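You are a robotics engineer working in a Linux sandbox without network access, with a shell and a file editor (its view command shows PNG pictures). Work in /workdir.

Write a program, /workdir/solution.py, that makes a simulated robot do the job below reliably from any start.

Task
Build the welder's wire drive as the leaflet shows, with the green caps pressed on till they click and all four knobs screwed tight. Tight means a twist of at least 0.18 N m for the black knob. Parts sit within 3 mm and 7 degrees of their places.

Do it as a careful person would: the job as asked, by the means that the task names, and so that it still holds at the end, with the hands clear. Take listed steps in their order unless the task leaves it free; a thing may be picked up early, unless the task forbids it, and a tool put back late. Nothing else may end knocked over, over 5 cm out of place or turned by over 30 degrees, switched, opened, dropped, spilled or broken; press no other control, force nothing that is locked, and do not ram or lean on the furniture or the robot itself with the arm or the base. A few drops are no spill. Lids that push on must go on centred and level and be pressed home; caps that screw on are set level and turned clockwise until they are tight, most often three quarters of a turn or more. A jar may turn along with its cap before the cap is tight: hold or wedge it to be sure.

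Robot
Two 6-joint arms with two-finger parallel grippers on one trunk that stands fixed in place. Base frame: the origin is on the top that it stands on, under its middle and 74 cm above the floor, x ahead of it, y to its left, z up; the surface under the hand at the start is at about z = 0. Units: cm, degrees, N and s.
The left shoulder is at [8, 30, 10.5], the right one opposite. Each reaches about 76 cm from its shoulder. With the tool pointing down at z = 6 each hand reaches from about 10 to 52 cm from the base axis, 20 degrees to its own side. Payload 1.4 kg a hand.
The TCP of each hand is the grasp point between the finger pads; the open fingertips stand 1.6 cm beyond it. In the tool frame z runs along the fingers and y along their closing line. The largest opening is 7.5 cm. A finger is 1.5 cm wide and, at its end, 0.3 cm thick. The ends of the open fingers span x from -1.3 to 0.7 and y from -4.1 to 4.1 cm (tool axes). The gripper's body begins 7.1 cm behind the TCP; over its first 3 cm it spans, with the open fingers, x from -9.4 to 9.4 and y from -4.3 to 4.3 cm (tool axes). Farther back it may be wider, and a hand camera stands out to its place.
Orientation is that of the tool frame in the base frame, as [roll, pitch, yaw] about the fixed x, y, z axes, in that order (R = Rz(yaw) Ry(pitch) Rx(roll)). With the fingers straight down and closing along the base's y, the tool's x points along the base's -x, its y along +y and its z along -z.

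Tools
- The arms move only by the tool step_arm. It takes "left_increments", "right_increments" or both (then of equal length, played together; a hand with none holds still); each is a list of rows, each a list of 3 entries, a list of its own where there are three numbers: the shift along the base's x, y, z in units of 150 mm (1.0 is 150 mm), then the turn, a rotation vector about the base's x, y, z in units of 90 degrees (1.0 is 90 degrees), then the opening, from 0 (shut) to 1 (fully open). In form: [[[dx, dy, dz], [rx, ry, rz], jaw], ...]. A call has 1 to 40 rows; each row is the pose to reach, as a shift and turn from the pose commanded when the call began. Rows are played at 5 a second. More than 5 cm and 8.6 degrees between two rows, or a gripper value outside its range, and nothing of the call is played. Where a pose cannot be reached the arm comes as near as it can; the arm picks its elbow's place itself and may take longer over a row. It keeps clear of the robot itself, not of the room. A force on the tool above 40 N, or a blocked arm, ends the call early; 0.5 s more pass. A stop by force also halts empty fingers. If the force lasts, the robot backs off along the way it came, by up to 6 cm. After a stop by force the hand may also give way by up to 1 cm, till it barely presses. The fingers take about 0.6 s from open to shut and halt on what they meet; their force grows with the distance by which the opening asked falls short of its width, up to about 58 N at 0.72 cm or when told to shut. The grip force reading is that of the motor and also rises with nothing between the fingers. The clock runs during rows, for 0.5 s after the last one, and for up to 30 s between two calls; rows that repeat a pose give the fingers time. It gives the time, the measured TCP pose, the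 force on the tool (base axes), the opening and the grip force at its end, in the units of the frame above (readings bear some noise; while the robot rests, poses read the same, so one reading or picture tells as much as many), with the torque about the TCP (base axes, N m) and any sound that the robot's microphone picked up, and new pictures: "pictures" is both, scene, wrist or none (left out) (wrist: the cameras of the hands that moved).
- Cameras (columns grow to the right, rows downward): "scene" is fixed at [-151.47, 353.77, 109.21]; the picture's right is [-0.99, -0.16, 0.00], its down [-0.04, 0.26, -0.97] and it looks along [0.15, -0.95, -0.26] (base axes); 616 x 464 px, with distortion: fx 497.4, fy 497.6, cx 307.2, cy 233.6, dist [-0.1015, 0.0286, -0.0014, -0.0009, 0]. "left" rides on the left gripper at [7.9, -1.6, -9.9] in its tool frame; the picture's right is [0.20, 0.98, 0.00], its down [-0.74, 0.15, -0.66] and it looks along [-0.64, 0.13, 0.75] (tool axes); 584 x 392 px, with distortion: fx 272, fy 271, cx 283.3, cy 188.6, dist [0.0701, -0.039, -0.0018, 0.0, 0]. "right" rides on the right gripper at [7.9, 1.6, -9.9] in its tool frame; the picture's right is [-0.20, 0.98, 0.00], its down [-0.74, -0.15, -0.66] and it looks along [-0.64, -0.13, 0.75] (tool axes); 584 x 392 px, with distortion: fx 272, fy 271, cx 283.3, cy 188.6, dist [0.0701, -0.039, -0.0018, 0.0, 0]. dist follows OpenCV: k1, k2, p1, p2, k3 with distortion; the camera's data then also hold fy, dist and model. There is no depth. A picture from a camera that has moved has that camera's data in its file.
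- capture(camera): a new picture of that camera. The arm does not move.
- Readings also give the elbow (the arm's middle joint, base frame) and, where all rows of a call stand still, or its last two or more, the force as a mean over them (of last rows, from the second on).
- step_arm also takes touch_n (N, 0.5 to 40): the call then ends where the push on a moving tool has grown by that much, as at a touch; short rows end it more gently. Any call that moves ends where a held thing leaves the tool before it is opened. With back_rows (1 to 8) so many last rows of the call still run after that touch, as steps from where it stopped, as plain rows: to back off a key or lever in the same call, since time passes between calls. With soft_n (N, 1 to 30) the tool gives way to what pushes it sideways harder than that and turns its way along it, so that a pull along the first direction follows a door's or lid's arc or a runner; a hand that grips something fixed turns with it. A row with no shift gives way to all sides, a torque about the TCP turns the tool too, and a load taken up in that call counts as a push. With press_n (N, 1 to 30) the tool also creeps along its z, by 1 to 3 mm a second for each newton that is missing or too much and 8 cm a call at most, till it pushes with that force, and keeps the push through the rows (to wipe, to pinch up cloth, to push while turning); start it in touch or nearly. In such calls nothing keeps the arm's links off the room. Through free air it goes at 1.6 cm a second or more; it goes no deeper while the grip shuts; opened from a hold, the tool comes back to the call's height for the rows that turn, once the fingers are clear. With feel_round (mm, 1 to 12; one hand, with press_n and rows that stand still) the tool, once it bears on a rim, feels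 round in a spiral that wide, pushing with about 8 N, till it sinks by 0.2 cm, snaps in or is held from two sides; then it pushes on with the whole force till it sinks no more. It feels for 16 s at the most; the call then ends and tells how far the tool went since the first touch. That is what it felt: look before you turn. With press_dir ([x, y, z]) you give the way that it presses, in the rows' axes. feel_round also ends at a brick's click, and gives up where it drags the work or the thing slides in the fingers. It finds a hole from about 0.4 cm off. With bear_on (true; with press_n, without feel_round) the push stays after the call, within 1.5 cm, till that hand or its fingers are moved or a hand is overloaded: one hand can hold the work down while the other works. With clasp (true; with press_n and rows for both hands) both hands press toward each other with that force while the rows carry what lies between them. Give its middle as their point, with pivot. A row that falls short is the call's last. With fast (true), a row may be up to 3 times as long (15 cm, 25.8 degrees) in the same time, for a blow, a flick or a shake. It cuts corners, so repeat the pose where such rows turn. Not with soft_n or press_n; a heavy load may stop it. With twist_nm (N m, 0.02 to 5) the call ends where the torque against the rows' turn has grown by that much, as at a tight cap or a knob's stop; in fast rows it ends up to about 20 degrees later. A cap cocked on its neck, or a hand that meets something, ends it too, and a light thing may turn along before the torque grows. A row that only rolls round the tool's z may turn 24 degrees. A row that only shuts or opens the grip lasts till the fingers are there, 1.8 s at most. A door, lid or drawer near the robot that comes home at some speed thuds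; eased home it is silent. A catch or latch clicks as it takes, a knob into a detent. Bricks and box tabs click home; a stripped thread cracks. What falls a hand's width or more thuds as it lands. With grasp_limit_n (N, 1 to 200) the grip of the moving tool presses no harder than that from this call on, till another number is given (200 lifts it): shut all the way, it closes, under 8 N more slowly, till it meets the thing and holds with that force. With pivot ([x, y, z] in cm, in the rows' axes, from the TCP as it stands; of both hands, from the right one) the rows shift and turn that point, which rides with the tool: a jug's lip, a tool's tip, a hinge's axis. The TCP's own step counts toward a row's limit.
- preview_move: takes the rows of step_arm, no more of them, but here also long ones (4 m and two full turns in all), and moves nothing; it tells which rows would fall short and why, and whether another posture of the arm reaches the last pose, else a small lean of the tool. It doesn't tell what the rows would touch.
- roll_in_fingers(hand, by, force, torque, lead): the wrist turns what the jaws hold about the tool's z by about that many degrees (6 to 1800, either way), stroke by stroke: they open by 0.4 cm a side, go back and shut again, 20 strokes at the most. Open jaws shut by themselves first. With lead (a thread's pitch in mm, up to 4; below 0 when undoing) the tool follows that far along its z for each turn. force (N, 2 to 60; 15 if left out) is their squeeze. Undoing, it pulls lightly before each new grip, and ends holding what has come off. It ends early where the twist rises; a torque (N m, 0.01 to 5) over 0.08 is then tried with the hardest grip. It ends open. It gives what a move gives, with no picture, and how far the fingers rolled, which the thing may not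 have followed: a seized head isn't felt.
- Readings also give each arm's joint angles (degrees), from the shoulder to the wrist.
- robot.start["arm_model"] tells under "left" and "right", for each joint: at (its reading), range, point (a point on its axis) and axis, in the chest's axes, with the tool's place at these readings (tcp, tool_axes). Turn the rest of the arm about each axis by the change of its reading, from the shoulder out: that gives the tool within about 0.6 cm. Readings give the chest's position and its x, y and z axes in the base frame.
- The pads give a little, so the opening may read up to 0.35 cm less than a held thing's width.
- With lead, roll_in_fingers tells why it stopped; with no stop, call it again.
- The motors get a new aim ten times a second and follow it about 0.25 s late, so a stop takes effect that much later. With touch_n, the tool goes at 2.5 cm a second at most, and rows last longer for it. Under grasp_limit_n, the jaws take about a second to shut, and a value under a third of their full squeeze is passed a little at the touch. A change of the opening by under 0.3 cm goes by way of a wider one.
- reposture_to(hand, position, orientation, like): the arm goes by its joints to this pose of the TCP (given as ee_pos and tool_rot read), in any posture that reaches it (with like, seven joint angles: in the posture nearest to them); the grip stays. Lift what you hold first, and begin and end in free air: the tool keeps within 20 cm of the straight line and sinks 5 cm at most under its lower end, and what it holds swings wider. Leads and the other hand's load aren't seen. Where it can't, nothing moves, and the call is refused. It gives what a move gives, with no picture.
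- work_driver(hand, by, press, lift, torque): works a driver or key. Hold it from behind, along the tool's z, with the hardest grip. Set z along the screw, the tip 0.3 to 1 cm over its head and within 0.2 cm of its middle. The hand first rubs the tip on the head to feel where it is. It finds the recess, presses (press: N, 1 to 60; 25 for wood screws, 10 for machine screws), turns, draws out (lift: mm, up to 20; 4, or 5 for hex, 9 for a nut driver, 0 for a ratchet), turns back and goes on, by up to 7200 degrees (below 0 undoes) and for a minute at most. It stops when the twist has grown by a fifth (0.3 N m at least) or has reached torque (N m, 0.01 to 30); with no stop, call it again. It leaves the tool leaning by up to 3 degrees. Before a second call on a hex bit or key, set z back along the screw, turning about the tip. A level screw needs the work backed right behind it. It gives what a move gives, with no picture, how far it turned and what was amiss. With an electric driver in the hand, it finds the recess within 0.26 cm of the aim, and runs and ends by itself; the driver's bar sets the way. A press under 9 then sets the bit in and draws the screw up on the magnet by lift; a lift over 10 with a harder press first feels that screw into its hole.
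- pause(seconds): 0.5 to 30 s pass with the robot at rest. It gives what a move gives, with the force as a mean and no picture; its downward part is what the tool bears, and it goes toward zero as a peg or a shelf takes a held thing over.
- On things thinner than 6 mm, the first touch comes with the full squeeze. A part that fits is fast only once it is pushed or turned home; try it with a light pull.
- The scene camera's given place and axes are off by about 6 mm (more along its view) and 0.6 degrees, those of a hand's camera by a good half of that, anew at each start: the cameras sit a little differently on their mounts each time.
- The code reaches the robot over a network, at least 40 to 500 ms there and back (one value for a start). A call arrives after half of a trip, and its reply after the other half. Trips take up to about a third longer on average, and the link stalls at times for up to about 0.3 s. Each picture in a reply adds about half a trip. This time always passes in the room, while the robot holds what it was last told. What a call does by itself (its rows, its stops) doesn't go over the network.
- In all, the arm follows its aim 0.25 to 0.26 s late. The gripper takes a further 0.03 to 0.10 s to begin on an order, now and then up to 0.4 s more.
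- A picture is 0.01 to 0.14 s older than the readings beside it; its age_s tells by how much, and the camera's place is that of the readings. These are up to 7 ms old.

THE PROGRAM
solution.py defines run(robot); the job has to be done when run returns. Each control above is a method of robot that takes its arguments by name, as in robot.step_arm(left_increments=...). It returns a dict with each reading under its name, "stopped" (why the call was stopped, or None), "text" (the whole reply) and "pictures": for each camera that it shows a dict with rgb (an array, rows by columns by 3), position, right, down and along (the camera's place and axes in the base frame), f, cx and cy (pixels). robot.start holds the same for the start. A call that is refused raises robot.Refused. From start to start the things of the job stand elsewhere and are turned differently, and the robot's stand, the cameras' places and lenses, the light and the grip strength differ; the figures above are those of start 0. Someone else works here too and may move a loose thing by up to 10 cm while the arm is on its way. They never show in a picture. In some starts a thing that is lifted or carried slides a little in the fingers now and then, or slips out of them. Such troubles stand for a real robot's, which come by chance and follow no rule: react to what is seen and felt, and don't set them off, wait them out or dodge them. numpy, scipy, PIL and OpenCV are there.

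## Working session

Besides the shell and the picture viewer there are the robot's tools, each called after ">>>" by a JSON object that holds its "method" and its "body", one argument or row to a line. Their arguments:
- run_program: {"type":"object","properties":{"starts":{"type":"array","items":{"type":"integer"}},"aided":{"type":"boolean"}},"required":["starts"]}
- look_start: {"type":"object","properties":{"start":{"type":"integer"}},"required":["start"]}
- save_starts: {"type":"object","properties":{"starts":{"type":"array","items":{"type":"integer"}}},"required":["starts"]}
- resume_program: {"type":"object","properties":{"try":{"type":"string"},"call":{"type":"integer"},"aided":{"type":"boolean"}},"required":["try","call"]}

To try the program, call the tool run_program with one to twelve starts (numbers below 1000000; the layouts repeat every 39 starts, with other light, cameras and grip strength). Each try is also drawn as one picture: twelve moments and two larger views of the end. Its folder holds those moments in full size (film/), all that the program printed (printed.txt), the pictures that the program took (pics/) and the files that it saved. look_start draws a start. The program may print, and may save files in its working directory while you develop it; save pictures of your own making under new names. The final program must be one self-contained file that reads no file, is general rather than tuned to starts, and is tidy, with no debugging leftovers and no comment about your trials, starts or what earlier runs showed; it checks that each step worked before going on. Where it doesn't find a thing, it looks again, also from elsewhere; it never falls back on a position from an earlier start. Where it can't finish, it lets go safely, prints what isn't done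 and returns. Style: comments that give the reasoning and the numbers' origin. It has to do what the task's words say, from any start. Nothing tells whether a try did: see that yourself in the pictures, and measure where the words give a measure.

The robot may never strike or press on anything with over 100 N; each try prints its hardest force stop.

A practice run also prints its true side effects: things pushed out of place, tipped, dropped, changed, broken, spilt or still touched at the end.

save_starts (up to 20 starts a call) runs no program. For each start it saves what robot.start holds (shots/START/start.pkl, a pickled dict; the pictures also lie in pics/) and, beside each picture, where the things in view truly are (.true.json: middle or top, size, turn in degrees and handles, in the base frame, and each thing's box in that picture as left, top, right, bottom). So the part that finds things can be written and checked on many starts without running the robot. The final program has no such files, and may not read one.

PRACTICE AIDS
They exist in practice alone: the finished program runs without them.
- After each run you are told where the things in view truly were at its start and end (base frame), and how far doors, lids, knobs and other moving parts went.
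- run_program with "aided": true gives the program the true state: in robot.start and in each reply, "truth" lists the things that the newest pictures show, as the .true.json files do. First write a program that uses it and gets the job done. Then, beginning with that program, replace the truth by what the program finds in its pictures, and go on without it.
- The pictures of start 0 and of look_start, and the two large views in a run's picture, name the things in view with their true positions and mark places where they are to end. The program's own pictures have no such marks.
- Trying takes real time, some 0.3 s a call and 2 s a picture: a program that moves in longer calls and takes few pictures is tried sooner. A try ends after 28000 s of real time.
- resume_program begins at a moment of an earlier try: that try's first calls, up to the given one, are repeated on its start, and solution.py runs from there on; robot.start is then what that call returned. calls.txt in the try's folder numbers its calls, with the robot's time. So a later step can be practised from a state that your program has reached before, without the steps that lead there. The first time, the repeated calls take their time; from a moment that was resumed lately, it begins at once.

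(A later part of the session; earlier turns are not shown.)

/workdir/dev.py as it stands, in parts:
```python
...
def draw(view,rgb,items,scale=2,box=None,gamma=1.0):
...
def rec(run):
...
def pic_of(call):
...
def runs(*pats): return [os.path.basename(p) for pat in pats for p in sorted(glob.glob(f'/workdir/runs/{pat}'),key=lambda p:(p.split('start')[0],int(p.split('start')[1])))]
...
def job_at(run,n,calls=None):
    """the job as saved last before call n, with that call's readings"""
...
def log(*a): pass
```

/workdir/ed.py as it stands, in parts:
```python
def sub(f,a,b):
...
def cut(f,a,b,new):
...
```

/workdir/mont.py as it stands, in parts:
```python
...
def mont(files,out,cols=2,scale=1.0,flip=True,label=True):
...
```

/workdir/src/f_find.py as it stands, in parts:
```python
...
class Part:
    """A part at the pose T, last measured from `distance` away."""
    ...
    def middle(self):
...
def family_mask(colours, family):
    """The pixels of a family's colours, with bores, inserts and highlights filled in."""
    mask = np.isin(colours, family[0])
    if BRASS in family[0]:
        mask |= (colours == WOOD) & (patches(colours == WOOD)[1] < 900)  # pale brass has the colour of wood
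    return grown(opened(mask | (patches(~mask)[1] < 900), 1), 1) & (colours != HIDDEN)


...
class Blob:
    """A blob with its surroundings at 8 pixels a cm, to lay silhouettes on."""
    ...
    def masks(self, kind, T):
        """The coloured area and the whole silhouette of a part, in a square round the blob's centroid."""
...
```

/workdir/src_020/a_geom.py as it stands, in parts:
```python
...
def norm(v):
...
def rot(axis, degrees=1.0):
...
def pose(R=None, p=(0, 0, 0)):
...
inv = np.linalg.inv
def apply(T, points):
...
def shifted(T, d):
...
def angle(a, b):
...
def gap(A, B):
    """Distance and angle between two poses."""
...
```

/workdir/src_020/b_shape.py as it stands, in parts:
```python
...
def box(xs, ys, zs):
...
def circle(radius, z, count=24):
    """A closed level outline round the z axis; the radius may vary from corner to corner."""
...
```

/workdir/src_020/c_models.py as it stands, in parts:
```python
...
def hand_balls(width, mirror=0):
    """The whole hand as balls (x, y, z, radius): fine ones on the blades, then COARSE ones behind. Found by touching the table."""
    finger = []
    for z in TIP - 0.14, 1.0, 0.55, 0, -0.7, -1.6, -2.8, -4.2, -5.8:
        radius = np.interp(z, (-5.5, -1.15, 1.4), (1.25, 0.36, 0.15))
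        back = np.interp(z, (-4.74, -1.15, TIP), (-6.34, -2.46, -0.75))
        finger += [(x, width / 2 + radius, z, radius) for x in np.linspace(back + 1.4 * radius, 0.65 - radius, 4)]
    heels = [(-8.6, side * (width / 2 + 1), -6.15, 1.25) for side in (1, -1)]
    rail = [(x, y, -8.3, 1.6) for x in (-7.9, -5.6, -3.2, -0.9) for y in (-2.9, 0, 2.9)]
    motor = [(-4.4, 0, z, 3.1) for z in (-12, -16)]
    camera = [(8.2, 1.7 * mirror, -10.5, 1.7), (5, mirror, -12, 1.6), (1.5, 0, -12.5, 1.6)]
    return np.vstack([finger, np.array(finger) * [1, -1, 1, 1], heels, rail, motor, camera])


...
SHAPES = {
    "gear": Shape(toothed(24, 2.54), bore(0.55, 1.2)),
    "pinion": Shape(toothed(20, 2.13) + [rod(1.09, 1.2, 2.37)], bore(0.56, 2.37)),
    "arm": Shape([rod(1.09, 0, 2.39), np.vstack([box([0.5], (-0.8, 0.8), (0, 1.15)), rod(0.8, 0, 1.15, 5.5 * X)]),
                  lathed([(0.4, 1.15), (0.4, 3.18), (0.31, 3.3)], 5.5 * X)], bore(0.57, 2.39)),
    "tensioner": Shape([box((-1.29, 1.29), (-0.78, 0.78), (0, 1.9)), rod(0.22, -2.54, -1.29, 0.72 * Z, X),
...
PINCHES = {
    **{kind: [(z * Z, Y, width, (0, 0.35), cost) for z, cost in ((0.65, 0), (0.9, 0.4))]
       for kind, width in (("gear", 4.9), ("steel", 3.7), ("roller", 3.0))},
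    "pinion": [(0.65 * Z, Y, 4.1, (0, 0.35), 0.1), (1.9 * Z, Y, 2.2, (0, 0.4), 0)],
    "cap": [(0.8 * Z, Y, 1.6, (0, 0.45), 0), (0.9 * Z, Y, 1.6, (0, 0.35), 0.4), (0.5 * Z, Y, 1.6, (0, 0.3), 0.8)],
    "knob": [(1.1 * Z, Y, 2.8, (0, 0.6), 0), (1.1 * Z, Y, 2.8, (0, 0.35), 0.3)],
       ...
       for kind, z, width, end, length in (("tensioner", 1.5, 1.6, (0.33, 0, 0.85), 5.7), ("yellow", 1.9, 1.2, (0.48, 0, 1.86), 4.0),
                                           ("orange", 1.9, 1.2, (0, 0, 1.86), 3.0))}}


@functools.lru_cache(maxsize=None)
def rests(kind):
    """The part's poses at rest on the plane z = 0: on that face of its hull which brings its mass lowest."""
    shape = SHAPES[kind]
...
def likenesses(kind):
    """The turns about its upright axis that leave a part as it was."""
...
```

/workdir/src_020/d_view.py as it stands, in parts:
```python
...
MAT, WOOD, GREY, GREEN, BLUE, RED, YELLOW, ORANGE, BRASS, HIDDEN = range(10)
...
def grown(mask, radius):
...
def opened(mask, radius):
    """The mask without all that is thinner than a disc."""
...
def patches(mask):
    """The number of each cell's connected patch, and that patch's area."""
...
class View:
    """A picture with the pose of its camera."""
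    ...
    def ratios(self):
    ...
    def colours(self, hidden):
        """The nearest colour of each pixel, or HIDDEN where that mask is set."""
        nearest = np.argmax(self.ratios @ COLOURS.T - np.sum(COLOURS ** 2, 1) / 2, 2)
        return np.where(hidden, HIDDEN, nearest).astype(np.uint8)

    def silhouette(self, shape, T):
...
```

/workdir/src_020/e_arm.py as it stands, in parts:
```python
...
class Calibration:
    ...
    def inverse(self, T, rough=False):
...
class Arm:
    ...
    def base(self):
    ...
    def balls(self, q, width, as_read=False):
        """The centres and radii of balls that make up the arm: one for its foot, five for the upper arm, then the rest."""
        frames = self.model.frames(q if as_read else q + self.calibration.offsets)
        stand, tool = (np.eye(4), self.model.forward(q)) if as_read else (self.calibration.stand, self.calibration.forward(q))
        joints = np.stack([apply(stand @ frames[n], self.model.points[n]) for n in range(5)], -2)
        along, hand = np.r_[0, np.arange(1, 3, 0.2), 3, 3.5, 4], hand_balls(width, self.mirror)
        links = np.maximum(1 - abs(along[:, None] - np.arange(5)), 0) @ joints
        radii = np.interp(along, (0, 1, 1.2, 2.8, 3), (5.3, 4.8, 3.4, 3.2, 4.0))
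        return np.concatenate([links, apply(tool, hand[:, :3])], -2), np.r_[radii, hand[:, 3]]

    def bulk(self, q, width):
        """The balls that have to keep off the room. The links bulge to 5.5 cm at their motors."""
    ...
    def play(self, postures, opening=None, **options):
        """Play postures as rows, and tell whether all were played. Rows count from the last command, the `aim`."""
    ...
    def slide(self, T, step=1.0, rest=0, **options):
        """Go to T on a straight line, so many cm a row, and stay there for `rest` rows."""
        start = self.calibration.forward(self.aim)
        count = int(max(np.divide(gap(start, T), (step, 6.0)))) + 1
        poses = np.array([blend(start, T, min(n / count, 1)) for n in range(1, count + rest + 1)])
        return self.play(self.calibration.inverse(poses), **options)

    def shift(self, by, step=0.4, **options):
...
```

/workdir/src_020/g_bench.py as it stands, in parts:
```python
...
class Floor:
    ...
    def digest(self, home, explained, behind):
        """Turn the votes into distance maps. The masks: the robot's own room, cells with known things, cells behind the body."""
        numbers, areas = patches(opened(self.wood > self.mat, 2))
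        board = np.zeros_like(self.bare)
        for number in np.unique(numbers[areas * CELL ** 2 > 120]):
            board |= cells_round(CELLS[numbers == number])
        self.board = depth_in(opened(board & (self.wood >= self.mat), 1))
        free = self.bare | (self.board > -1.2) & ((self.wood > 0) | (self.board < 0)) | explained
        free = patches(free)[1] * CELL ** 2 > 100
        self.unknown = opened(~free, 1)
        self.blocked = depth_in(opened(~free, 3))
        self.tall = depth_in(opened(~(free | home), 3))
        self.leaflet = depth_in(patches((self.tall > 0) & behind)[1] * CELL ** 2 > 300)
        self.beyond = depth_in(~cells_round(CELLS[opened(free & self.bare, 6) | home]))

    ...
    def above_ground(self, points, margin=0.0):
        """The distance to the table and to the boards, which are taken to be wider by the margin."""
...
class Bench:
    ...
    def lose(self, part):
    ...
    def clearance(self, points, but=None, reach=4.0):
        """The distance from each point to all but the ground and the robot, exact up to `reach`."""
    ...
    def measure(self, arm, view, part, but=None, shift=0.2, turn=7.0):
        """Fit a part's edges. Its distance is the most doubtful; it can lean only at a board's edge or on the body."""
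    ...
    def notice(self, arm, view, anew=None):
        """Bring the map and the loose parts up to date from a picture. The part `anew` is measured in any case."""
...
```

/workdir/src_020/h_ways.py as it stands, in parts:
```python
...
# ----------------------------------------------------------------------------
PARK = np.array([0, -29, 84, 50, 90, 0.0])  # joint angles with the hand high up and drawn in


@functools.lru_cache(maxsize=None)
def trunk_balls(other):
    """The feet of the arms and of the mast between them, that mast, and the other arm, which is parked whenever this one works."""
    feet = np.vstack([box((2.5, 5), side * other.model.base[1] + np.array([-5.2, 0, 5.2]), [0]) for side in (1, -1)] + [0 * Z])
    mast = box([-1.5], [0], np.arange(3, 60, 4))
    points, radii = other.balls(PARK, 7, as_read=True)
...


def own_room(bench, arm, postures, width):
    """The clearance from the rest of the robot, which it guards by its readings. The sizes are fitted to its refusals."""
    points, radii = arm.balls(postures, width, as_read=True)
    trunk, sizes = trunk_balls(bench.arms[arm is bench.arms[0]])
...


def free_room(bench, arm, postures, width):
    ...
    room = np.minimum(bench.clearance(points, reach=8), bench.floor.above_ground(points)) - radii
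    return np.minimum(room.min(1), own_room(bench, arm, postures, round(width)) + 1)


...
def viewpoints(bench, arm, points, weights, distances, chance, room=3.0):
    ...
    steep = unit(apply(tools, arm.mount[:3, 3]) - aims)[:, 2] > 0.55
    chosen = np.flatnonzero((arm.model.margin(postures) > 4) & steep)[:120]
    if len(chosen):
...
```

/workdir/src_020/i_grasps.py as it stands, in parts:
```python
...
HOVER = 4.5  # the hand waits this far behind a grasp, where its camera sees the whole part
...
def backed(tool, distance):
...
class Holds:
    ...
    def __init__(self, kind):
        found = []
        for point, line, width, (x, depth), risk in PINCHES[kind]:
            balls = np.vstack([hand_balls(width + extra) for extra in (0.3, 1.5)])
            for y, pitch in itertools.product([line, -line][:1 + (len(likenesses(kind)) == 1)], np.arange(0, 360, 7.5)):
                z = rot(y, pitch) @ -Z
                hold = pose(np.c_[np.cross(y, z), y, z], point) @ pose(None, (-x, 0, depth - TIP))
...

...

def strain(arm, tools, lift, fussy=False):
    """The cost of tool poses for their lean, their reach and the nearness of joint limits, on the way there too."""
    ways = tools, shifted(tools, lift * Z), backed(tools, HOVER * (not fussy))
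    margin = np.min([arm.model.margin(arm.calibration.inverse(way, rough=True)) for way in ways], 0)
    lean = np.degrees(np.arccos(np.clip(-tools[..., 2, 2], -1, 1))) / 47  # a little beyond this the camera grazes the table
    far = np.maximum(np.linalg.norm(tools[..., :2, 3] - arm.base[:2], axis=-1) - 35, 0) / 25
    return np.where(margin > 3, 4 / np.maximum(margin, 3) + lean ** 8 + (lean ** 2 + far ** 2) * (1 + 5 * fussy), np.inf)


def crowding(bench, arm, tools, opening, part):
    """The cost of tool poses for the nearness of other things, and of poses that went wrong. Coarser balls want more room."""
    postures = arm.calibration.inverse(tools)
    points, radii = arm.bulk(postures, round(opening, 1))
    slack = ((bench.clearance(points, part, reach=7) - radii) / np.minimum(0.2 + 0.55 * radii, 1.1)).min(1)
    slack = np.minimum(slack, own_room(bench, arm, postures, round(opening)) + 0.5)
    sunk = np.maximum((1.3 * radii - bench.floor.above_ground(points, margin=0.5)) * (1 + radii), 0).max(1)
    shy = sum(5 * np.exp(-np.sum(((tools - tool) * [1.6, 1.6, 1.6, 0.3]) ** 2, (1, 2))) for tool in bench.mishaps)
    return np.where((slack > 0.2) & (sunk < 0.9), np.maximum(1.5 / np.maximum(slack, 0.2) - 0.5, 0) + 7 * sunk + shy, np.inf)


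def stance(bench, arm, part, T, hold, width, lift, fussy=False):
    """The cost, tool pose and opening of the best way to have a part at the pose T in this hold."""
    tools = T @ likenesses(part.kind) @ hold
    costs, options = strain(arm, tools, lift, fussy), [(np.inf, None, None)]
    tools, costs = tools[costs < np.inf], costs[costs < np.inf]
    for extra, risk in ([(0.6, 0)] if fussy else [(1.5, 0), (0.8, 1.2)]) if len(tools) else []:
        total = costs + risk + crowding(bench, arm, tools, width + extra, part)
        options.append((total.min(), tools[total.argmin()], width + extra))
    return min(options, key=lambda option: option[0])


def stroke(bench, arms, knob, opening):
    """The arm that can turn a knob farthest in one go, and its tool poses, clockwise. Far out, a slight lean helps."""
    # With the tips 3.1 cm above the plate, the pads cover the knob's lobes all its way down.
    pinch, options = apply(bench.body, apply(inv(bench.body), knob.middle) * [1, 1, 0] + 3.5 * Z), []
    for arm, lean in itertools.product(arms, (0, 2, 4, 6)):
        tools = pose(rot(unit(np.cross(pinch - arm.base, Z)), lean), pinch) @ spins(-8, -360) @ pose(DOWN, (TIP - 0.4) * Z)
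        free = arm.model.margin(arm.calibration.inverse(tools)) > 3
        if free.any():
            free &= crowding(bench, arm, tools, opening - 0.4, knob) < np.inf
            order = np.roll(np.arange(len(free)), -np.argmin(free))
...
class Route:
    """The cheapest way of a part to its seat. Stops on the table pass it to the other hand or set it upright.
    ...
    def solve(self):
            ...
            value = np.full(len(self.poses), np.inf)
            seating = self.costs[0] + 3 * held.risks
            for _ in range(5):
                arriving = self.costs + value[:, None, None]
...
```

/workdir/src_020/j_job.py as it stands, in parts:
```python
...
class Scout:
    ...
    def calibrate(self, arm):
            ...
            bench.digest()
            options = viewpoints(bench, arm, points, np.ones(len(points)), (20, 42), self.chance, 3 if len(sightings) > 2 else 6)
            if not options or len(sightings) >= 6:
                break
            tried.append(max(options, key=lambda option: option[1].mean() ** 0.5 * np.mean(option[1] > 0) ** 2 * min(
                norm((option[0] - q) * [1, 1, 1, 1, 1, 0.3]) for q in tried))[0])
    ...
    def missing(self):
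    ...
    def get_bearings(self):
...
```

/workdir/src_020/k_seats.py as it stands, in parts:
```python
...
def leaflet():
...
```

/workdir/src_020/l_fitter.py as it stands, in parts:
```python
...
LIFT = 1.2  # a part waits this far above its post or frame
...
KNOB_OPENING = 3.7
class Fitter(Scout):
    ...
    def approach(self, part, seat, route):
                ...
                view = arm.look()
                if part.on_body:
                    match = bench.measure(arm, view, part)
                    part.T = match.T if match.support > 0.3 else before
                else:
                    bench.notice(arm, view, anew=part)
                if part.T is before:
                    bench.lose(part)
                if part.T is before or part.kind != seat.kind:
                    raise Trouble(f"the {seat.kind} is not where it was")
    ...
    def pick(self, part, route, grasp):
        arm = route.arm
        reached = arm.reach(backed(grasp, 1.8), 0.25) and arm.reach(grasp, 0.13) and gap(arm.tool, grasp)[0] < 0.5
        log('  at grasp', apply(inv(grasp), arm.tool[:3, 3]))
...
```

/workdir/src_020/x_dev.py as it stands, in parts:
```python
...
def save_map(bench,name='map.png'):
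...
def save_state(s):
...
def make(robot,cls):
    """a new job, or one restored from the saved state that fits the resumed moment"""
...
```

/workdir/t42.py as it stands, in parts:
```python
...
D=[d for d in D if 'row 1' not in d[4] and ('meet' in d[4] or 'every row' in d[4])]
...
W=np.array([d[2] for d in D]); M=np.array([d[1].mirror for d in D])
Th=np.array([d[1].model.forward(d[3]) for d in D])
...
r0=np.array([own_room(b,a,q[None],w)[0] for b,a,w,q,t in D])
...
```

```bash
cd /workdir && cat > e1.py <<'EOF'
from ed import *
cut('h_ways.py','    feet = np.vstack([box((2.5, 5)','def own_room','''    feet = np.vstack([box([x], side * other.model.base[1] + np.array([-y, y]), [z])
                      for side in (1, -1) for x, y, z in ((6, 6.9, 3), (2.6, 4.4, 0.5))] + [circle(1.3, 1.7, 4)])
    mast = box([-1.5], [0], np.arange(7, 60, 4))
    points, radii = other.balls(PARK, 7, as_read=True)
    return np.vstack([feet, mast, points[radii > 1]]), np.r_[[4.4] * len(feet), [3.9] * len(mast), radii[radii > 1] + 1.5]


''')
sub('h_ways.py','arm.balls(postures, width, as_read=True)','arm.balls(postures, width + 1.2, as_read=True)')
sub('e_arm.py','(0, 1, 1.2, 2.8, 3), (5.3, 4.8, 3.4, 3.2, 4.0)','(0, 1, 1.2, 1.4, 1.6, 2.8, 3), (5.0, 4.6, 4.0, 4.0, 3.3, 3.2, 4.0)')
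sub('c_models.py','(8.2, 1.7 * mirror, -10.5, 1.7)','(8.3, 1.7 * mirror, -10.9, 1.8)')
sub('c_models.py','(-8.6, side * (width / 2 + 1), -6.15, 1.25)','(-8.8, side * (width / 2 + 1.2), -6.3, 1.35)')
EOF
python e1.py; python -c "
import t42
from t42 import *
for k in np.flatnonzero(hit&(r0>.7))[:14]: print(D[k][1].name,D[k][3].round(),W[k],r0[k].round(1),Th[k,:3,3])
"
```

```text
2679 0.3292273236282195
[[ 0.    0.    6.42]
 [ 2.    0.02 10.51]
 [13.51  0.1  34.27]
 [38.65  0.3  36.34]
 [42.47  0.32 28.86]
 [38.45  0.32 25.41]] [ 0.43 25.86 73.21 81.99 89.61  0.44]
-1.5:0.95(191) -1.0:0.83(227) -0.5:0.60(242) 0.0:0.27(218) 0.5:0.08(257) 1.0:0.02(288) 1.5:0.00(223) 2.0:0.01(196) 2.5:0.00(206) 3.0:0.01(172) 3.5:0.00(108)
right [ 65.  -6. 140.  73.  90. -91.] 3.5 0.8 [ 14.27 -22.56   2.63]
right [-41. -28. 147.  61.  97.  71.] 6.4 1.1 [ 16.44 -36.49   2.7 ]
right [ 91.  -9. 141.  42. 105. -31.] 6.4 1.1 [ 12.26 -11.18   1.45]
left [ 31.   2. 141.  59. 103. -25.] 0.5 1.0 [17.35 29.76  1.  ]
left [ 71.  -5. 140.  56. 109. -19.] 3.5 0.8 [16.64 20.17  2.16]
left [-67. -48. 160.  45.  80. -83.] 3.5 1.0 [11.03 45.91  1.91]
left [ 77. -17. 144.  49.  84.  91.] 3.5 1.8 [ 4.34 10.    2.42]
left [ 88. -27. 153.  36.  76.  57.] 6.4 2.2 [-0.9  11.7   2.11]
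left [-74. -57. 146.  64. 100.  66.] 6.4 1.0 [10.85 43.07  8.73]
left [ 83. -51. 164.  31.  87.  52.] 6.4 0.9 [ 3.95 11.43  2.34]
right [ 99. -37. 122.  70.  86.  -0.] 0.5 3.5 [  2.5  -14.11  15.85]
right [ 88.  12. 124.  75.  88. -84.] 3.5 0.8 [ 10.44 -14.34   2.39]
right [ 49. -18. 155.  37.  56.  49.] 6.4 1.4 [  6.25 -11.22   2.48]
right [ 11. -44. 163.  46.  54.  59.] 6.4 0.7 [ 13.99 -15.37   4.3 ]
```

```bash
cd /workdir && cat > e1.py <<'EOF'
from ed import *
sub('g_bench.py','opened(free & self.bare, 6) | home]','opened(free & self.bare, 6) | home | behind]')
sub('j_job.py','''3 if len(sightings) > 2 else 6)
            if not options or len(sightings) >= 6:
                break
''','''3 if len(sightings) > 2 else 5)
            if len(sightings) >= 6:
                break
            if not options:
                continue
''')
sub('h_ways.py','own_room(bench, arm, postures, round(width)) + 1)','own_room(bench, arm, postures, round(width)) + 0.5)')
sub('h_ways.py','''    chosen = np.flatnonzero((arm.model.margin(postures) > 4) & steep)[:120]''','''    chosen = np.flatnonzero((arm.model.margin(postures) > 4) & steep & (postures[:, 2] > STRETCHED))[:120]''')
sub('h_ways.py','''# joint angles with the hand high up and drawn in
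''','''# joint angles with the hand high up and drawn in
STRETCHED = 40  # with the elbow straighter than this, the calibration is off by a cm or more
''')
cut('i_grasps.py','def strain','def stroke','''def strain(arm, tools, lift, fussy=False):
    """The cost of tool poses for their lean, their reach and the nearness of joint limits, on the way there too."""
    postures = arm.calibration.inverse(np.array([tools, shifted(tools, lift * Z), backed(tools, HOVER * (not fussy))]), rough=True)
    margin = arm.model.margin(postures).min(0)
    lean = np.degrees(np.arccos(np.clip(-tools[..., 2, 2], -1, 1))) / 47  # a little beyond this the camera grazes the table
    far = np.maximum(np.linalg.norm(tools[..., :2, 3] - arm.base[:2], axis=-1) - 35, 0) / 25
    cost = 4 / np.maximum(margin, 3) + lean ** 8 + (lean ** 2 + far ** 2) * (1 + 5 * fussy)
    return np.where(margin > 3, cost + np.maximum(STRETCHED - postures[2, ..., 2], 0) / 5, np.inf)


def tightness(slack):
    """The cost of having only this share of the room that is wanted."""
    return np.where(slack > 0.1, np.maximum(1.6 / (abs(slack) + 0.1) - 0.5, 0), np.inf)


def crowding(bench, arm, tools, opening, part, hover=0.0):
    """The cost of tool poses for the nearness of other things, and of poses that went wrong.

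    The hand's corners stand out of its balls, so coarser balls want more room.
    """
    postures = arm.calibration.inverse(tools)
    points, radii = arm.bulk(postures, round(opening, 1))
    room = bench.clearance(points, part, reach=7) - radii - np.minimum(0.3 * radii, 0.35)
    own = np.minimum(*(own_room(bench, arm, q, round(opening)) for q in (postures, arm.calibration.inverse(backed(tools, hover)))))
    sunk = np.maximum((1.3 * radii - bench.floor.above_ground(points, margin=0.5)) * (1 + radii), 0).max(1)
    shy = sum(5 * np.exp(-np.sum(((tools - tool) * [1.6, 1.6, 1.6, 0.3]) ** 2, (1, 2))) for tool in bench.mishaps)
    return (tightness((room / np.minimum(0.2 + 0.25 * radii, 0.7)).min(1)) + tightness(own - 0.5)
            + np.where(sunk < 0.9, 7 * sunk, np.inf) + shy)


def stance(bench, arm, part, T, hold, width, lift, fussy=False):
    """The cost, tool pose and opening of the best way to have a part at the pose T in this hold."""
    tools = T @ likenesses(part.kind) @ hold
    costs, options = strain(arm, tools, lift, fussy), [(np.inf, None, None)]
    tools, costs = tools[costs < np.inf], costs[costs < np.inf]
    for extra, risk in ([(0.6, 0)] if fussy else [(1.5, 0), (0.8, 1.2)]) if len(tools) else []:
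        total = costs + risk + crowding(bench, arm, tools, width + extra, part, HOVER * (not fussy))
        options.append((total.min(), tools[total.argmin()], width + extra))
    return min(options, key=lambda option: option[0])


''')
sub('e_arm.py','''        return self.play(self.calibration.inverse(poses), **options)
''','''        postures = list(itertools.takewhile(lambda q: self.model.margin(q) > -2, self.calibration.inverse(poses)))
        return self.play(postures, **options) and len(postures) == len(poses)
''')
EOF
python e1.py; cat t33.py; grep -h "at grasp" runs/020*/log.txt | python -c "
import sys,numpy as np
A=np.array([[float(x) for x in l.split('[')[1].split(']')[0].split()] for l in sys.stdin]); n=np.linalg.norm(A,axis=1); print(len(n),np.percentile(n,[50,90,95,98,100]).round(2),np.sort(n)[-15:].round(2))"; grep -c LOST runs/0{13,16,20}*/log.txt | grep -v ":0"; grep -h "BODY MOVED" runs/0{13,16,20}*/log.txt | wc -l
```

```text
"""replay all noticed pictures with an empty loose list; count true/false detections"""
from dev import *
import collections,gzip
from multiprocessing import Pool
def one(run):
    calls,notes=rec(run); TB=true_body(calls); C=collections.Counter(); bad=[]; known={}; out=[]
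    for _,tag,d in notes:
        if tag!='notice' or d['n']<30: continue
        s=job_at(run,d['n'],calls); b=s.bench; arm=[a for a in b.arms if a.name==d['h']][0]; p=pic_of(calls[d['n']]); v=View(p,d['camera']); b.loose=[]; b.built=[Part(k,T) for k,T in d['built']]
        b.notice(arm,v); W=TB@inv(d['body']); tr=calls[d['n']][2].get('truth') or []
        bd=[t for t in tr if t['name']=='wire drive body']
        if bd and abs(bd[0]['yaw']+90)>0.5: break
        for q in b.loose:
            m=apply(W,q.middle); c=[t for t in tr if NAME.get(t['name']) and norm(t['centre']-m)<2]
            ok=any(NAME[t['name']]==q.kind for t in c) or (not c and any(x[0]==q.kind and gap(x[1],q.T)[0]<2 for x in d['loose']) and len(tr)>=16)
            C[q.kind,ok]+=1
            if not ok: bad.append(crop(v,p,q.middle,4,[(q.shape,q.T,[],(255,0,255))],160,f"{run[9:]}:{d['n']} {q.kind}\n{q.score:.1f} d{q.distance:.0f} z{q.middle[2]:.0f}"))
            if q.rest and ok: out.append(f"{q.kind}{q.rest}@{m[0]:.0f},{m[1]:.0f}:{q.score:.0f}/d{q.distance:.0f}/h{heading(q.T[:3,2]):.0f}")
    print(run,{k:(C[k,True],C[k,False]) for k in SHAPES},'\n  ',' '.join(sorted(out))); return bad
if __name__=='__main__':
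    B=sum(Pool(2).map(one,runs(*sys.argv[1:])),[]); print(len(B))
    if B: mont(B[:40],'pics/m.png',10,1,False)
228 [0.09 0.14 0.25 1.27 4.71] [0.23 0.24 0.25 0.25 0.26 0.32 0.37 0.53 0.83 1.17 1.37 1.77 4.38 4.6
 4.71]
0
```

```bash
cd /workdir && grep -c "STRETCHED" src/h_ways.py src/i_grasps.py && grep -n "takewhile" src/e_arm.py && cat t34.py && grep -n -E "TROUBLE|approach yellow" runs/020_start1/log.txt | cut -c1-170 | head -20
```

```text
src/h_ways.py:2
src/i_grasps.py:1
176:        postures = list(itertools.takewhile(lambda q: self.model.margin(q) > -2, self.calibration.inverse(poses)))
"""t34.py run x y z : score terms of all hypotheses near a true place"""
from dev import *
run=sys.argv[1]; P=np.array(sys.argv[2:5],float); calls,notes=rec(run); TB=true_body(calls); old=Blob.odds; ims=[]
def odds(self,part,match):
    r=old(self,part,match)
    if norm(part.middle-pt)<4:
        coloured, whole = self.masks(part.kind, part.T)
        own, solid, shown = cv2.getRectSubPix(self.layers, whole.shape, (self.HALF, self.HALF)).transpose(2, 0, 1); near = grown(whole, 1)
        H.append((r,part.kind,part.T,f"{part.kind}{part.rest} {r:.1f} fill {np.where(coloured, own, solid)[whole].mean():.2f} spill {own[grown(whole, 5) & ~near].mean():.2f} sup {match.support:.2f} len {match.length/self.size:.1f} brass {brassiness(self.view,part.T):.2f}"))
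    return r
Blob.odds=odds
for _,tag,d in notes:
    if tag!='notice' or d['n']<30: continue
    pt=apply(d['body']@inv(TB),P); p=pic_of(calls[d['n']]); v=View(p,d['camera'])
    if norm(pt-v.eye)>float((sys.argv[5:]or[34])[0]) or not v.shows(pt[None],[fing(d,v,d['mount'])])[0]: continue
    s=job_at(run,d['n'],calls); b=s.bench; arm=[a for a in b.arms if a.name==d['h']][0]; b.loose=[]; b.built=[Part(k,T) for k,T in d['built']]; H=[]
    b.notice(arm,v); H.sort(key=lambda h:-h[0]); print(d['n'],f"d{norm(pt-v.eye):.0f}",H[0][3] if H else None,'|',[h[3].split(' fill')[0] for h in H[1:3]])
    ims.append(crop(v,p,pt,4,[(SHAPES[h[1]],h[2],[],(255,0,255)) for h in H[:1]],200,f"{d['n']}"))
mont(ims[:16],'pics/m.png',8,1,False)
140:257 432s c35 approach yellow [ 52.18 -33.02   1.29] 0 right cost 5.6 lean 15 score 8.4 [0.11 0.7 ] True TRUE [-0.04  0.43  0.11] tilt 0 yaw 177.0
146:276 466s c38 approach yellow [10.01  5.83  1.33] 0 left cost 3.0 lean 0 score 8.1 [0.2  0.56] False TRUE [ 0.03 -0.06  0.07] tilt 0 yaw -91.0
161:295 491s c41 approach yellow [50.42 30.88  0.58] 1 left cost 16.5 lean 8 score 6.4 [0.36 1.69] True TRUE [-0.15 -0.09  0.02] tilt 90 yaw 87.0
167:312 516s c42 TROUBLE the yellow is not where it was
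170:316 527s c44 TROUBLE the yellow is not where it was
172:318 534s c45 TROUBLE the yellow is not where it was
175:322 547s c47 approach yellow [ 1.34 56.15  0.61] 1 left cost 13.5 lean 38 score 4.2 [0.18 0.52] True TRUE [ 0.14 -0.   -0.01] tilt 90 yaw 88.0
181:338 574s c48 approach yellow [ 8.41 55.69  1.29] 0 left cost 4.0 lean 8 score 7.7 [ 0.6  14.92] False TRUE [-0.13 -0.04  0.11] tilt 0 yaw -135.0
182:340 576s c48 approach yellow [ 8.44 55.72  1.28] 0 left cost 3.8 lean 7 score 7.5 [0.04 0.64] False TRUE [-0.15 -0.07  0.12] tilt 0 yaw -135.0
```

```bash
cd /workdir && cat > t47.py <<'EOF'
"""t47.py run n... : replay notice at these calls, listing hypotheses near the picture's middle, with colour map"""
from dev import *
run=sys.argv[1]; calls,notes=rec(run); old=Blob.odds; ims=[]
def odds(self,part,match):
    r=old(self,part,match)
    if norm(part.middle-self.view.eye)<24:
        coloured, whole = self.masks(part.kind, part.T)
        own, solid, shown = cv2.getRectSubPix(self.layers, whole.shape, (self.HALF, self.HALF)).transpose(2, 0, 1); near = grown(whole, 1)
        H.append((r,part.kind,part.T,f"{part.kind}{part.rest} {r:.1f} fill {np.where(coloured, own, solid)[whole].mean():.2f} spill {own[grown(whole, 5) & ~near].mean():.2f} sup {match.support:.2f} len {match.length/self.size:.1f} at {part.middle} tilt {angle(part.T[:3,:3]@rests(part.kind)[part.rest][2,:3],Z):.0f}"))
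    return r
Blob.odds=odds
PAL=np.array([(60,90,60),(200,160,110),(130,130,130),(0,255,0),(0,0,255),(255,0,0),(255,255,0),(255,128,0),(170,140,0),(0,0,0)],'uint8')
for _,tag,d in notes:
    if tag!='notice' or str(d['n']) not in sys.argv[2:]: continue
    p=pic_of(calls[d['n']]); v=View(p,d['camera'])
    s=job_at(run,d['n'],calls); b=s.bench; arm=[a for a in b.arms if a.name==d['h']][0]; b.loose=[]; b.built=[Part(k,T) for k,T in d['built']]; H=[]
    b.notice(arm,v); H.sort(key=lambda h:-h[0]); print(d['n']); [print('   ',h[3]) for h in H[:4]]
    c=v.colours(np.zeros((392,584),bool)); B=(170,30,420,230)
    ims+=[draw(v,p['rgb'],[(SHAPES[h[1]],h[2],[],(255,0,255)) for h in H[:1]],2,B),draw(v,PAL[c],[],2,B)]
os.path.exists('pics/m.png') and os.remove('pics/m.png'); mont(ims,'pics/m.png',4,1,False)
EOF
sed -i 's/brassiness(self.view,part.T)/telltale(self.view,part)/' t34.py; python t47.py 020_start1 312 318
```

```text
312
318
```

View /workdir/pics/m.png

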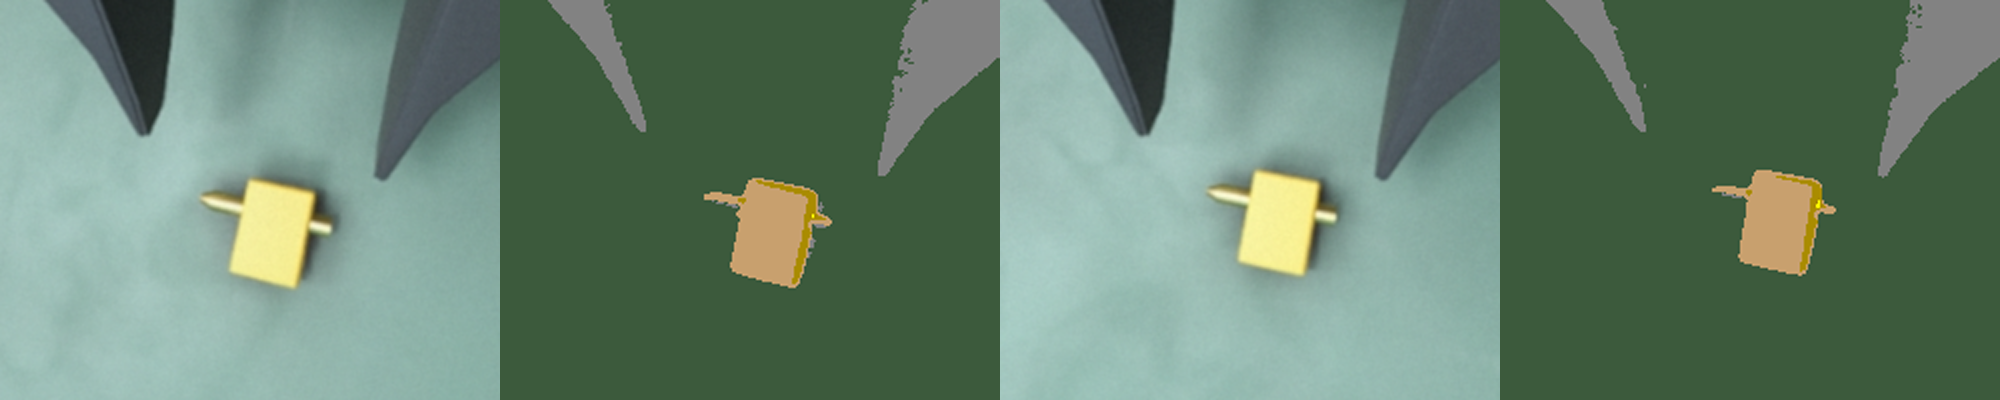

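```bash
cd /workdir && cat > t48.py <<'EOF'
from dev import *
from multiprocessing import Pool
def one(run):
    calls,notes=rec(run); W=[];Yl=[];O=[]
    for _,tag,d in notes:
        if tag!='notice': continue
        p=pic_of(calls[d['n']]); v=View(p,d['camera']); c=v.colours(np.zeros((392,584),bool)); m=opened(c==WOOD,4); m&=patches(m)[1]>6000
        if m.any(): W.append([np.percentile(v.rgb[m][:,1],95),*np.median(v.ratios[m],0),np.percentile(v.ratios[m][:,0],2)])
        for k,T,dist,sc in d['loose']:
            if k in('yellow','orange') and abs(norm(apply(T,SHAPES[k].middle)-v.eye)-dist)<.7 and dist<25:
                m=~grown(~v.silhouette(SHAPES[k],T),3)
                if m.sum()>50:
                    m&=v.rgb[...,1]>=np.percentile(v.rgb[m][:,1],70); (Yl if k=='yellow' else O).append([*np.median(v.rgb[m],0),*np.median(v.ratios[m],0)])
    return W,Yl,O
R=Pool(2).map(one,runs('020*','016*'))
W,Yl,O=(np.array(sum((r[i] for r in R),[])) for i in range(3))
print(np.percentile(W,[0,2,10,50,90,98,100],axis=0)); print(W[np.argsort(-W[:,0])[:8]]); print(Yl[np.argsort(-Yl[:,4])][:14]);print(O[np.argsort(O[:,3])][:8])
EOF
python t48.py
```

```text
[[111.56   0.11  -0.42   0.01]
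 [133.56   0.13  -0.4    0.05]
 [150.24   0.14  -0.38   0.08]
 [174.8    0.17  -0.34   0.11]
 [208.06   0.2   -0.29   0.15]
 [227.44   0.21  -0.27   0.17]
 [248.29   0.39  -0.23   0.2 ]]
[[248.29   0.13  -0.36   0.01]
 [242.64   0.13  -0.28   0.03]
 [241.71   0.16  -0.31   0.04]
 [236.11   0.15  -0.35   0.05]
 [233.89   0.16  -0.28   0.06]
 [232.71   0.12  -0.28   0.08]
 [232.52   0.16  -0.34   0.05]
 [232.36   0.17  -0.31   0.06]]
[[245.42 239.68 156.01   0.02  -0.42]
 [210.83 177.8   90.96   0.17  -0.65]
 [254.8  254.08 122.9    0.    -0.71]
 [230.2  185.97  89.03   0.21  -0.71]
 [219.58 184.94  85.12   0.17  -0.75]
 [253.51 219.39  97.39   0.14  -0.79]
 [179.   144.67  63.25   0.21  -0.79]
 [232.78 185.99  76.61   0.22  -0.86]
 [190.06 158.86  64.24   0.18  -0.89]
 [163.87 136.55  53.27   0.18  -0.9 ]
 [144.2  115.13  43.64   0.22  -0.94]
 [226.61 183.55  69.68   0.21  -0.94]
 [254.56 229.06  86.75   0.1   -0.94]
 [211.73 180.32  66.98   0.16  -0.95]]
[[107.88  69.92  31.97   0.32  -0.73]
 [254.58 174.26 123.5    0.37  -0.33]
 [238.46 154.88 121.05   0.42  -0.24]
 [251.11 161.   122.29   0.44  -0.27]
 [253.86 157.37  80.49   0.47  -0.64]
 [211.77 123.95  67.51   0.51  -0.6 ]
 [253.16 150.23  80.76   0.51  -0.58]
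 [254.4  150.42  90.06   0.51  -0.5 ]]
```

```bash
cd /workdir && cat > e1.py <<'EOF'
from ed import *
sub('d_view.py','''        return np.where(hidden, HIDDEN, nearest).astype(np.uint8)
''','''        # Glare bleaches yellow and orange to nearly the colour of wood, whose hue lies between theirs.
        bleached, (red, blue) = (nearest == WOOD) & (self.rgb[..., 0] > 225), self.ratios.transpose(2, 0, 1)
        return np.select([hidden, bleached & (red > 0.3), bleached & (red < -0.15 * blue)], [HIDDEN, ORANGE, YELLOW], nearest)
''')
sub('f_find.py','(patches(colours == WOOD)[1] < 900)','(patches(colours == WOOD)[1] < 3000)')
sub('l_fitter.py','''                if part.on_body:
                    match = bench.measure(arm, view, part)
                    part.T = match.T if match.support > 0.3 else before
                else:
                    bench.notice(arm, view, anew=part)
                if part.T is before:
                    bench.lose(part)
''','''                if not part.on_body:
                    bench.notice(arm, view, anew=part)
                if part.T is before:  # glare or neighbours spoil its colour, so its edges have to do
                    match = bench.measure(arm, view, part)
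                    if match.support > (0.3 if part.on_body else 0.5) and part in bench.loose:
                        part.T = match.T
                    else:
                        bench.lose(part)
''')
sub('l_fitter.py','gap(arm.tool, grasp)[0] < 0.5','gap(arm.tool, grasp)[0] < 0.35')
sub('c_models.py','''                                           ("orange", 1.9, 1.2, (0, 0, 1.86), 3.0))}}
''','''                                           ("orange", 1.9, 1.2, (0, 0, 1.86), 3.0))}}
# More pinches (point, closing line, width), which only serve to get a part out of a tight spot.
MAKESHIFTS = {"yellow": [(0.65 * Z, X, 2.0), (1.35 * Z, Z, 2.7)], "orange": [(0.65 * Z, X, 1.4), (1.35 * Z, Z, 2.7)],
              "tensioner": [(0.95 * Z, Z, 1.9)], "cap": [(0.65 * Z, Z, 1.3)], "knob": [(0.9 * Z, Z, 1.8)],
              "arm": [((3.5, 0, 0.7), Y, 1.6), (1.2 * Z, Z, 2.4)]}
''')
sub('i_grasps.py','''        for point, line, width, (x, depth), risk in PINCHES[kind]:
''','''        for point, line, width, (x, depth), risk in PINCHES[kind] + [(*pinch, (0, 0.35), 3) for pinch in MAKESHIFTS.get(kind, [])]:
''')
sub('i_grasps.py','z = rot(y, pitch) @ -Z','z = rot(y, pitch) @ (Y if y[2] else -Z)')
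sub('i_grasps.py','''            seating = self.costs[0] + 3 * held.risks
''','''            seating = self.costs[0] + np.where(held.risks < 3, 3 * held.risks, np.inf)
''')
EOF
python e1.py; cat > src/x_survey.py <<'EOF'
LIMIT,TROUBLES=2900,14
def run(robot):
    s=make(robot,Job)
    try: s.get_bearings(); print('SURVEY',[a.name for a in s.arms],s.missing(),len(s.bench.loose),SPY.npic); save_state(s)
    except Exception as e: log(traceback.format_exc()); print('EXC',e)
    save_map(s.bench)
EOF
cat > t49.py <<'EOF'
"""offline routes for all parts from the first saved state"""
from dev import *
from multiprocessing import Pool
cv2.setNumThreads(1)
def one(run):
    calls,notes=rec(run)
    try: s=job_at(run,0,calls)
    except Exception as e: return run+' no state'
    b=s.bench; out=[run+str(s.missing())+f' {len(b.loose)}']; arms=s.arms
    for a in b.arms: a.aim=PARK
    for seat in leaflet():
        G=seat.pose(b.body); t0=time.process_time()
        P=[p for p in b.loose if p.kind==seat.kind]
        if P:
            p=min(P,key=lambda p:norm(p.middle-G[:3,3])); line=f'  {seat.kind:9s} {p.middle.round(1)} b{apply(inv(b.body),p.middle)[:2].round()} r{p.rest}'; worst=0
            for hop in range(4):
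                r=Route(b,arms,p,G,seat.entry+LIFT); worst=max(worst,r.cost)
                if r.cost==np.inf: line+=f' NONE {r.costs[0].min():.1f} {r.costs[1].min():.1f}'; break
                line+=f' | {r.arm.name[0]} c{r.cost:.1f} l{angle((p.T@r.hold)[:3,2],-Z):.0f} p{angle(r.hold[:3,2],-Z):.0f} w{r.width}'
                if r.stop is None: break
                p.T=r.stop; line+=f' ->{p.middle.round()[:2]}r{p.rest}'
            b.loose.remove(p)
            if worst>float(os.environ.get('TH',14)): out.append(line+f' {time.process_time()-t0:.0f}s')
        seat.part=Part(seat.kind,G); b.built.append(seat.part)
        if seat.kind=='knob':
            try: a,T=stroke(b,arms,seat.part,KNOB_OPENING); out[0]+=f' {a.name[0]}{len(T)*8}/{angle(T[0][:3,2],-Z):.0f}'
            except Trouble: out[0]+=' NOSTROKE'
    return '\n'.join(out)
if __name__=='__main__': print('\n'.join(Pool(2).map(one,runs(*sys.argv[1:]),1)))
EOF
time python t49.py '020*'
```

```text
020_start1[] 20 l240/0 l240/0 l240/0 r240/2
  yellow    [50.2 31.2  0.7] b[19. 25.] r1 | l c15.5 l8 p98 w4.0 ->[18. 52.]r1 | l c11.4 l45 p45 w4.0 ->[30. 36.]r0 | l c2.9 l0 p0 w1.2 1s
020_start2[] 20 r248/0 r256/0 r248/0 r248/0
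  yellow    [ 50.2 -46.8   0.6] b[ 17. -12.] r2 | r c15.1 l0 p90 w4.0 ->[  8. -62.]r2 | r c10.9 l45 p45 w4.0 ->[  8. -62.]r0 | r c2.9 l0 p0 w1.2 0s
020_start3[] 20 r248/0 r248/0 r240/0 r240/0
020_start5 no state
020_start6[] 20 l248/0 l240/0 l240/0 r72/4
020_start7[] 20 r240/0 r248/0 l240/6 r240/0
  orange    [ 48.4 -25.6   1. ] b[ 18. -19.] r1 | r c19.6 l25 p135 w3.0 ->[16. -6.]r1 | l c12.9 l45 p45 w3.0 ->[30. 12.]r0 | l c4.8 l15 p15 w1.2 1s
020_start8[] 20 l248/0 r248/0 l240/0 r240/0
  yellow    [ 27.1 -14.1   0.6] b[ -4. -12.] r1 | r c26.7 l38 p128 w2.0 ->[ 12. -10.]r1 | l c10.8 l45 p45 w4.0 ->[18. 52.]r0 | l c2.9 l0 p0 w1.2 2s
  orange    [ 40.  -40.3   0.6] b[ 10. -38.] r1 | r c15.1 l8 p98 w3.0 ->[ 12. -10.]r1 | l c11.2 l45 p45 w3.0 ->[18. 52.]r0 | l c3.4 l8 p8 w1.2 0s
020_start9[] 20 r248/0 r248/0 r240/0 r248/0
020_start18 no state
020_start19[] 20 r240/0 r248/0 l240/2 r240/0
  yellow    [ 19.4 -17.5   0.6] b[-13. -14.] r2 | r c14.2 l37 p52 w4.0 ->[ 26. -46.]r0 | r c2.9 l0 p0 w1.2 1s
  knob      [32.8  7.3  1.2] b[-1. 11.] r1 | r c14.4 l17 p98 w2.8 ->[  8. -52.]r1 | r c8.8 l37 p52 w2.8 ->[ 18. -52.]r0 | r c2.6 l0 p0 w2.8 2s
020_start23 no state
020_start24[] 20 r248/0 r248/0 r248/0 r248/0
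real	0m25.241s
user	0m48.388s
sys	0m0.849s
```

```bash
cd /workdir && awk '$1>=905 && $1<=945' runs/020_start6/log.txt | cut -c1-150 | head -42; echo; awk '$1>=645 && $1<=670' runs/020_start19/log.txt | cut -c1-150 | head -30
```

```text
907 1576s c84    stroke 4.51 lag 1.0 [-0.01 -0.05 -0.3 ] [1.9, -3.6, 2.5] 0.06
912 1592s c84    stroke 5.16 lag 1.0 [ 0.    0.02 -0.28] [2.5, -3.5, 3.3] 0.12
917 1608s c84    stroke 5.80 lag 0.8 [-0.13 -0.1  -0.14] [1.9, -0.9, 0.1] 0.11
922 1621s c84    >> stopped in row 13 (left hand): the torque grew by the amount asked; the commanded pose is now the measured one | 
922 1621s c84    stroke 6.02 lag -0.0 [-0.1  -0.08 -0.15] [5.0, -5.1, 3.3] -0.03
927 1629s c84     twist 1.7 0.47 33.2
928 1630s c84     twist 1.5 0.31 33.3
929 1630s c84     twist 1.4 0.2 33.3
930 1631s c84     twist 1.0 0.25 31.1
931 1635s c84    >> stopped in row 11 (left hand): the torque grew by the amount asked; the commanded pose is now the measured one | 
931 1635s c84    stroke 6.24 lag -0.0 [ 1.38 -0.42 -0.23] [0.9, -2.6, 3.5] 0.34
936 1642s c84     twist -0.3 0.32 35.6
937 1646s c84    >> stopped in row 18 (left hand): the held thing left the tool; the commanded pose is now the measured one | 
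937 1646s c84    stroke 6.58 lag 0.0 [ 1.17 -1.81 -0.36] [0.8, -1.2, -0.8] 0.02
942 1654s c84     twist 2.4 0.5 37.2
943 1654s c84     twist 2.8 0.33 36.9
944 1655s c84     twist 2.4 0.28 36.6
945 1656s c84     twist 2.3 0.33 35.5

649 1180s c71     twist 1.9 0.33 35.9
650 1181s c71     twist 2.1 0.42 35.2
651 1182s c71     twist 1.4 0.18 34.3
652 1183s c71     twist 1.8 0.2 33.1
653 1184s c71     twist 2.5 0.4 32.8
654 1185s c71     twist 2.8 0.41 33.9
655 1189s c71    >> stopped in row 15 (right hand): the held thing left the tool; the commanded pose is now the measured one | 
655 1189s c71    stroke 6.38 lag 0.0 [ 1.88  1.3  -0.27] [-1.2, -1.1, -0.8] -0.01
660 1198s c71     twist 2.0 0.34 36.5
661 1199s c71     twist 2.5 0.26 35.1
662 1200s c71     twist 2.0 0.24 32.7
663 1200s c71     twist 2.4 0.22 32.1
664 1202s c71     twist 2.4 0.31 32.9
665 1202s c71     twist 2.5 0.35 32.9
666 1205s c71    >> stopped in row 7 (right hand): the held thing left the tool; the commanded pose is now the measured one | 
666 1205s c71    stroke 6.53 lag 0.0 [-0.44  1.86 -0.26] [2.1, 3.1, 1.3] -0.06
```

```bash
cd /workdir; cat > t50.py <<'EOF'
import sys,glob,re
for f in sorted(glob.glob(f'runs/{sys.argv[1]}/log.txt')):
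    out=None
    for l in open(f):
        w=l.split()
        if len(w)<4: continue
        if w[3]=='tighten':
            if out: print(out)
            out=f"{f.split('/')[1][9:]}:{w[0]} {w[4][0]}{w[5]}/{w[7]}"; st=''
        elif out and w[3]=='>>': st='T' if 'torque grew' in l else 'L' if 'left the tool' in l else '?'
        elif out and w[3]=='stroke':
            if st or float(w[6])>1.3: out+=f" [{w[4]}{st or ' lag'+w[6]}]"
            st=''
        elif out and w[3]=='twist': out+=f" {w[4]}/{float(w[5]):.2f}".replace('/0.','/.')
        elif out and w[3]=='TROUBLE': out+=' TROUBLE'
    if out: print(out)
EOF
python t50.py '020*' | cut -c1-330
```

```text
1:615 l240/0 [6.09T] 1.9/.24 1.7/.22 1.8/.22 2.2/.30 3.1/.37 [6.13 lag3.1]
1:699 r240/0 [6.02T] 1.7/.34 2.5/.31 3.5/.58 [6.04 lag3.5]
1:789 l240/0 [6.07T] 2.3/.32 2.9/.32 2.5/.31 1.8/.30 1.9/.22 2.0/.19 [6.13T] 2.7/.36 3.4/.55 [6.13 lag3.4]
1:920 r240/2 [0.56T] 1.7/.07 1.1/.11 [6.04T] 3.1/.19 [6.04 lag3.1]
19:592 r248/0 [6.04T] 1.9/.33 2.1/.42 1.4/.18 1.8/.20 2.5/.40 2.8/.41 [6.38L] 2.0/.34 2.5/.26 2.0/.24 2.4/.22 2.4/.31 2.5/.35 [6.53L] 2.4/.32 2.1/.38 1.7/.28 1.8/.30 2.6/.44 3.1/.50 [6.58 lag3.1]
19:708 r240/0 [6.11T] 2.7/.28 2.9/.37 3.3/.57 [6.13 lag3.3]
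19:799 r240/0 [6.02T] 2.2/.21 2.1/.32 2.9/.40 3.6/.61 [6.04 lag3.6]
19:933 l240/2 [6.02T] 2.2/.20 2.7/.39 3.0/.34 [6.04 lag3.0]
24:570 r248/0 [5.98T] 2.6/.48 3.4/.67 [5.98 lag3.4]
24:660 r248/0 [6.00 lag1.4] [6.04T] 1.4/.17 1.5/.21 1.7/.27 2.5/.35 3.3/.49 [6.09 lag3.3] TROUBLE
24:764 r248/0 [6.09T] 1.7/.02 2.4/.33 3.1/.34 [6.11 lag3.1]
24:885 r248/0 [6.09T] 2.3/.29 2.8/.29 2.8/.31 3.3/.48 [6.11 lag3.3]
3:574 r248/0 [6.04T] 1.7/.19 1.6/.28 2.0/.18 2.5/.38 3.0/.33 [6.09 lag3.0]
3:662 r240/0 [6.09T] 2.3/.28 2.2/.36 1.7/.22 2.4/.21 2.9/.45 3.3/.39 [6.13 lag3.3]
3:781 r240/0 [6.07T] 1.9/.10 1.8/.27 2.3/.18 2.8/.32 3.1/.36 [6.11 lag3.1]
3:911 r248/0 [6.00 lag2.2] 3.2/.51 [6.00 lag3.2]
6:696 l248/0 [6.00 lag1.6] 1.8/.22 2.1/.17 3.4/.53 [6.02 lag3.4]
6:779 l240/0 [6.07T] 2.2/.11 2.9/.47 3.6/.44 [6.09 lag3.6]
6:870 l240/0 [6.02T] 1.7/.47 1.5/.31 1.4/.20 1.0/.25 [6.24T] -0.3/.32 [6.58L] 2.4/.50 2.8/.33 2.4/.28 2.3/.33 2.1/.29 2.9/.36 [6.78T] -2.9/.12 [7.11L] 2.9/.40 2.8/.48 2.6/.45 2.4/.34 2.4/.20 2.8/.35 [7.36L] 0.9/.21 [7.69L] 3.7/.49 [7.69 lag3.7]
6:1007 r240/6 [5.84T] 2.4/.20 2.9/.42 3.0/.38 2.8/.23 2.1/.10 3.1/.38 [5.89 lag3.1]
7:714 r248/0 [6.00T] 2.2/.53 3.4/.65 [6.00 lag3.4]
7:793 r240/0 [6.09T] 2.7/.29 3.0/.48 [6.09 lag3.0]
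7:900 r240/0 [6.00T] 1.5/.31 2.2/.34 3.0/.45 [6.02 lag3.0]
7:985 l240/6 [5.89T] 2.5/.32 3.1/.37 [5.91 lag3.1]
```

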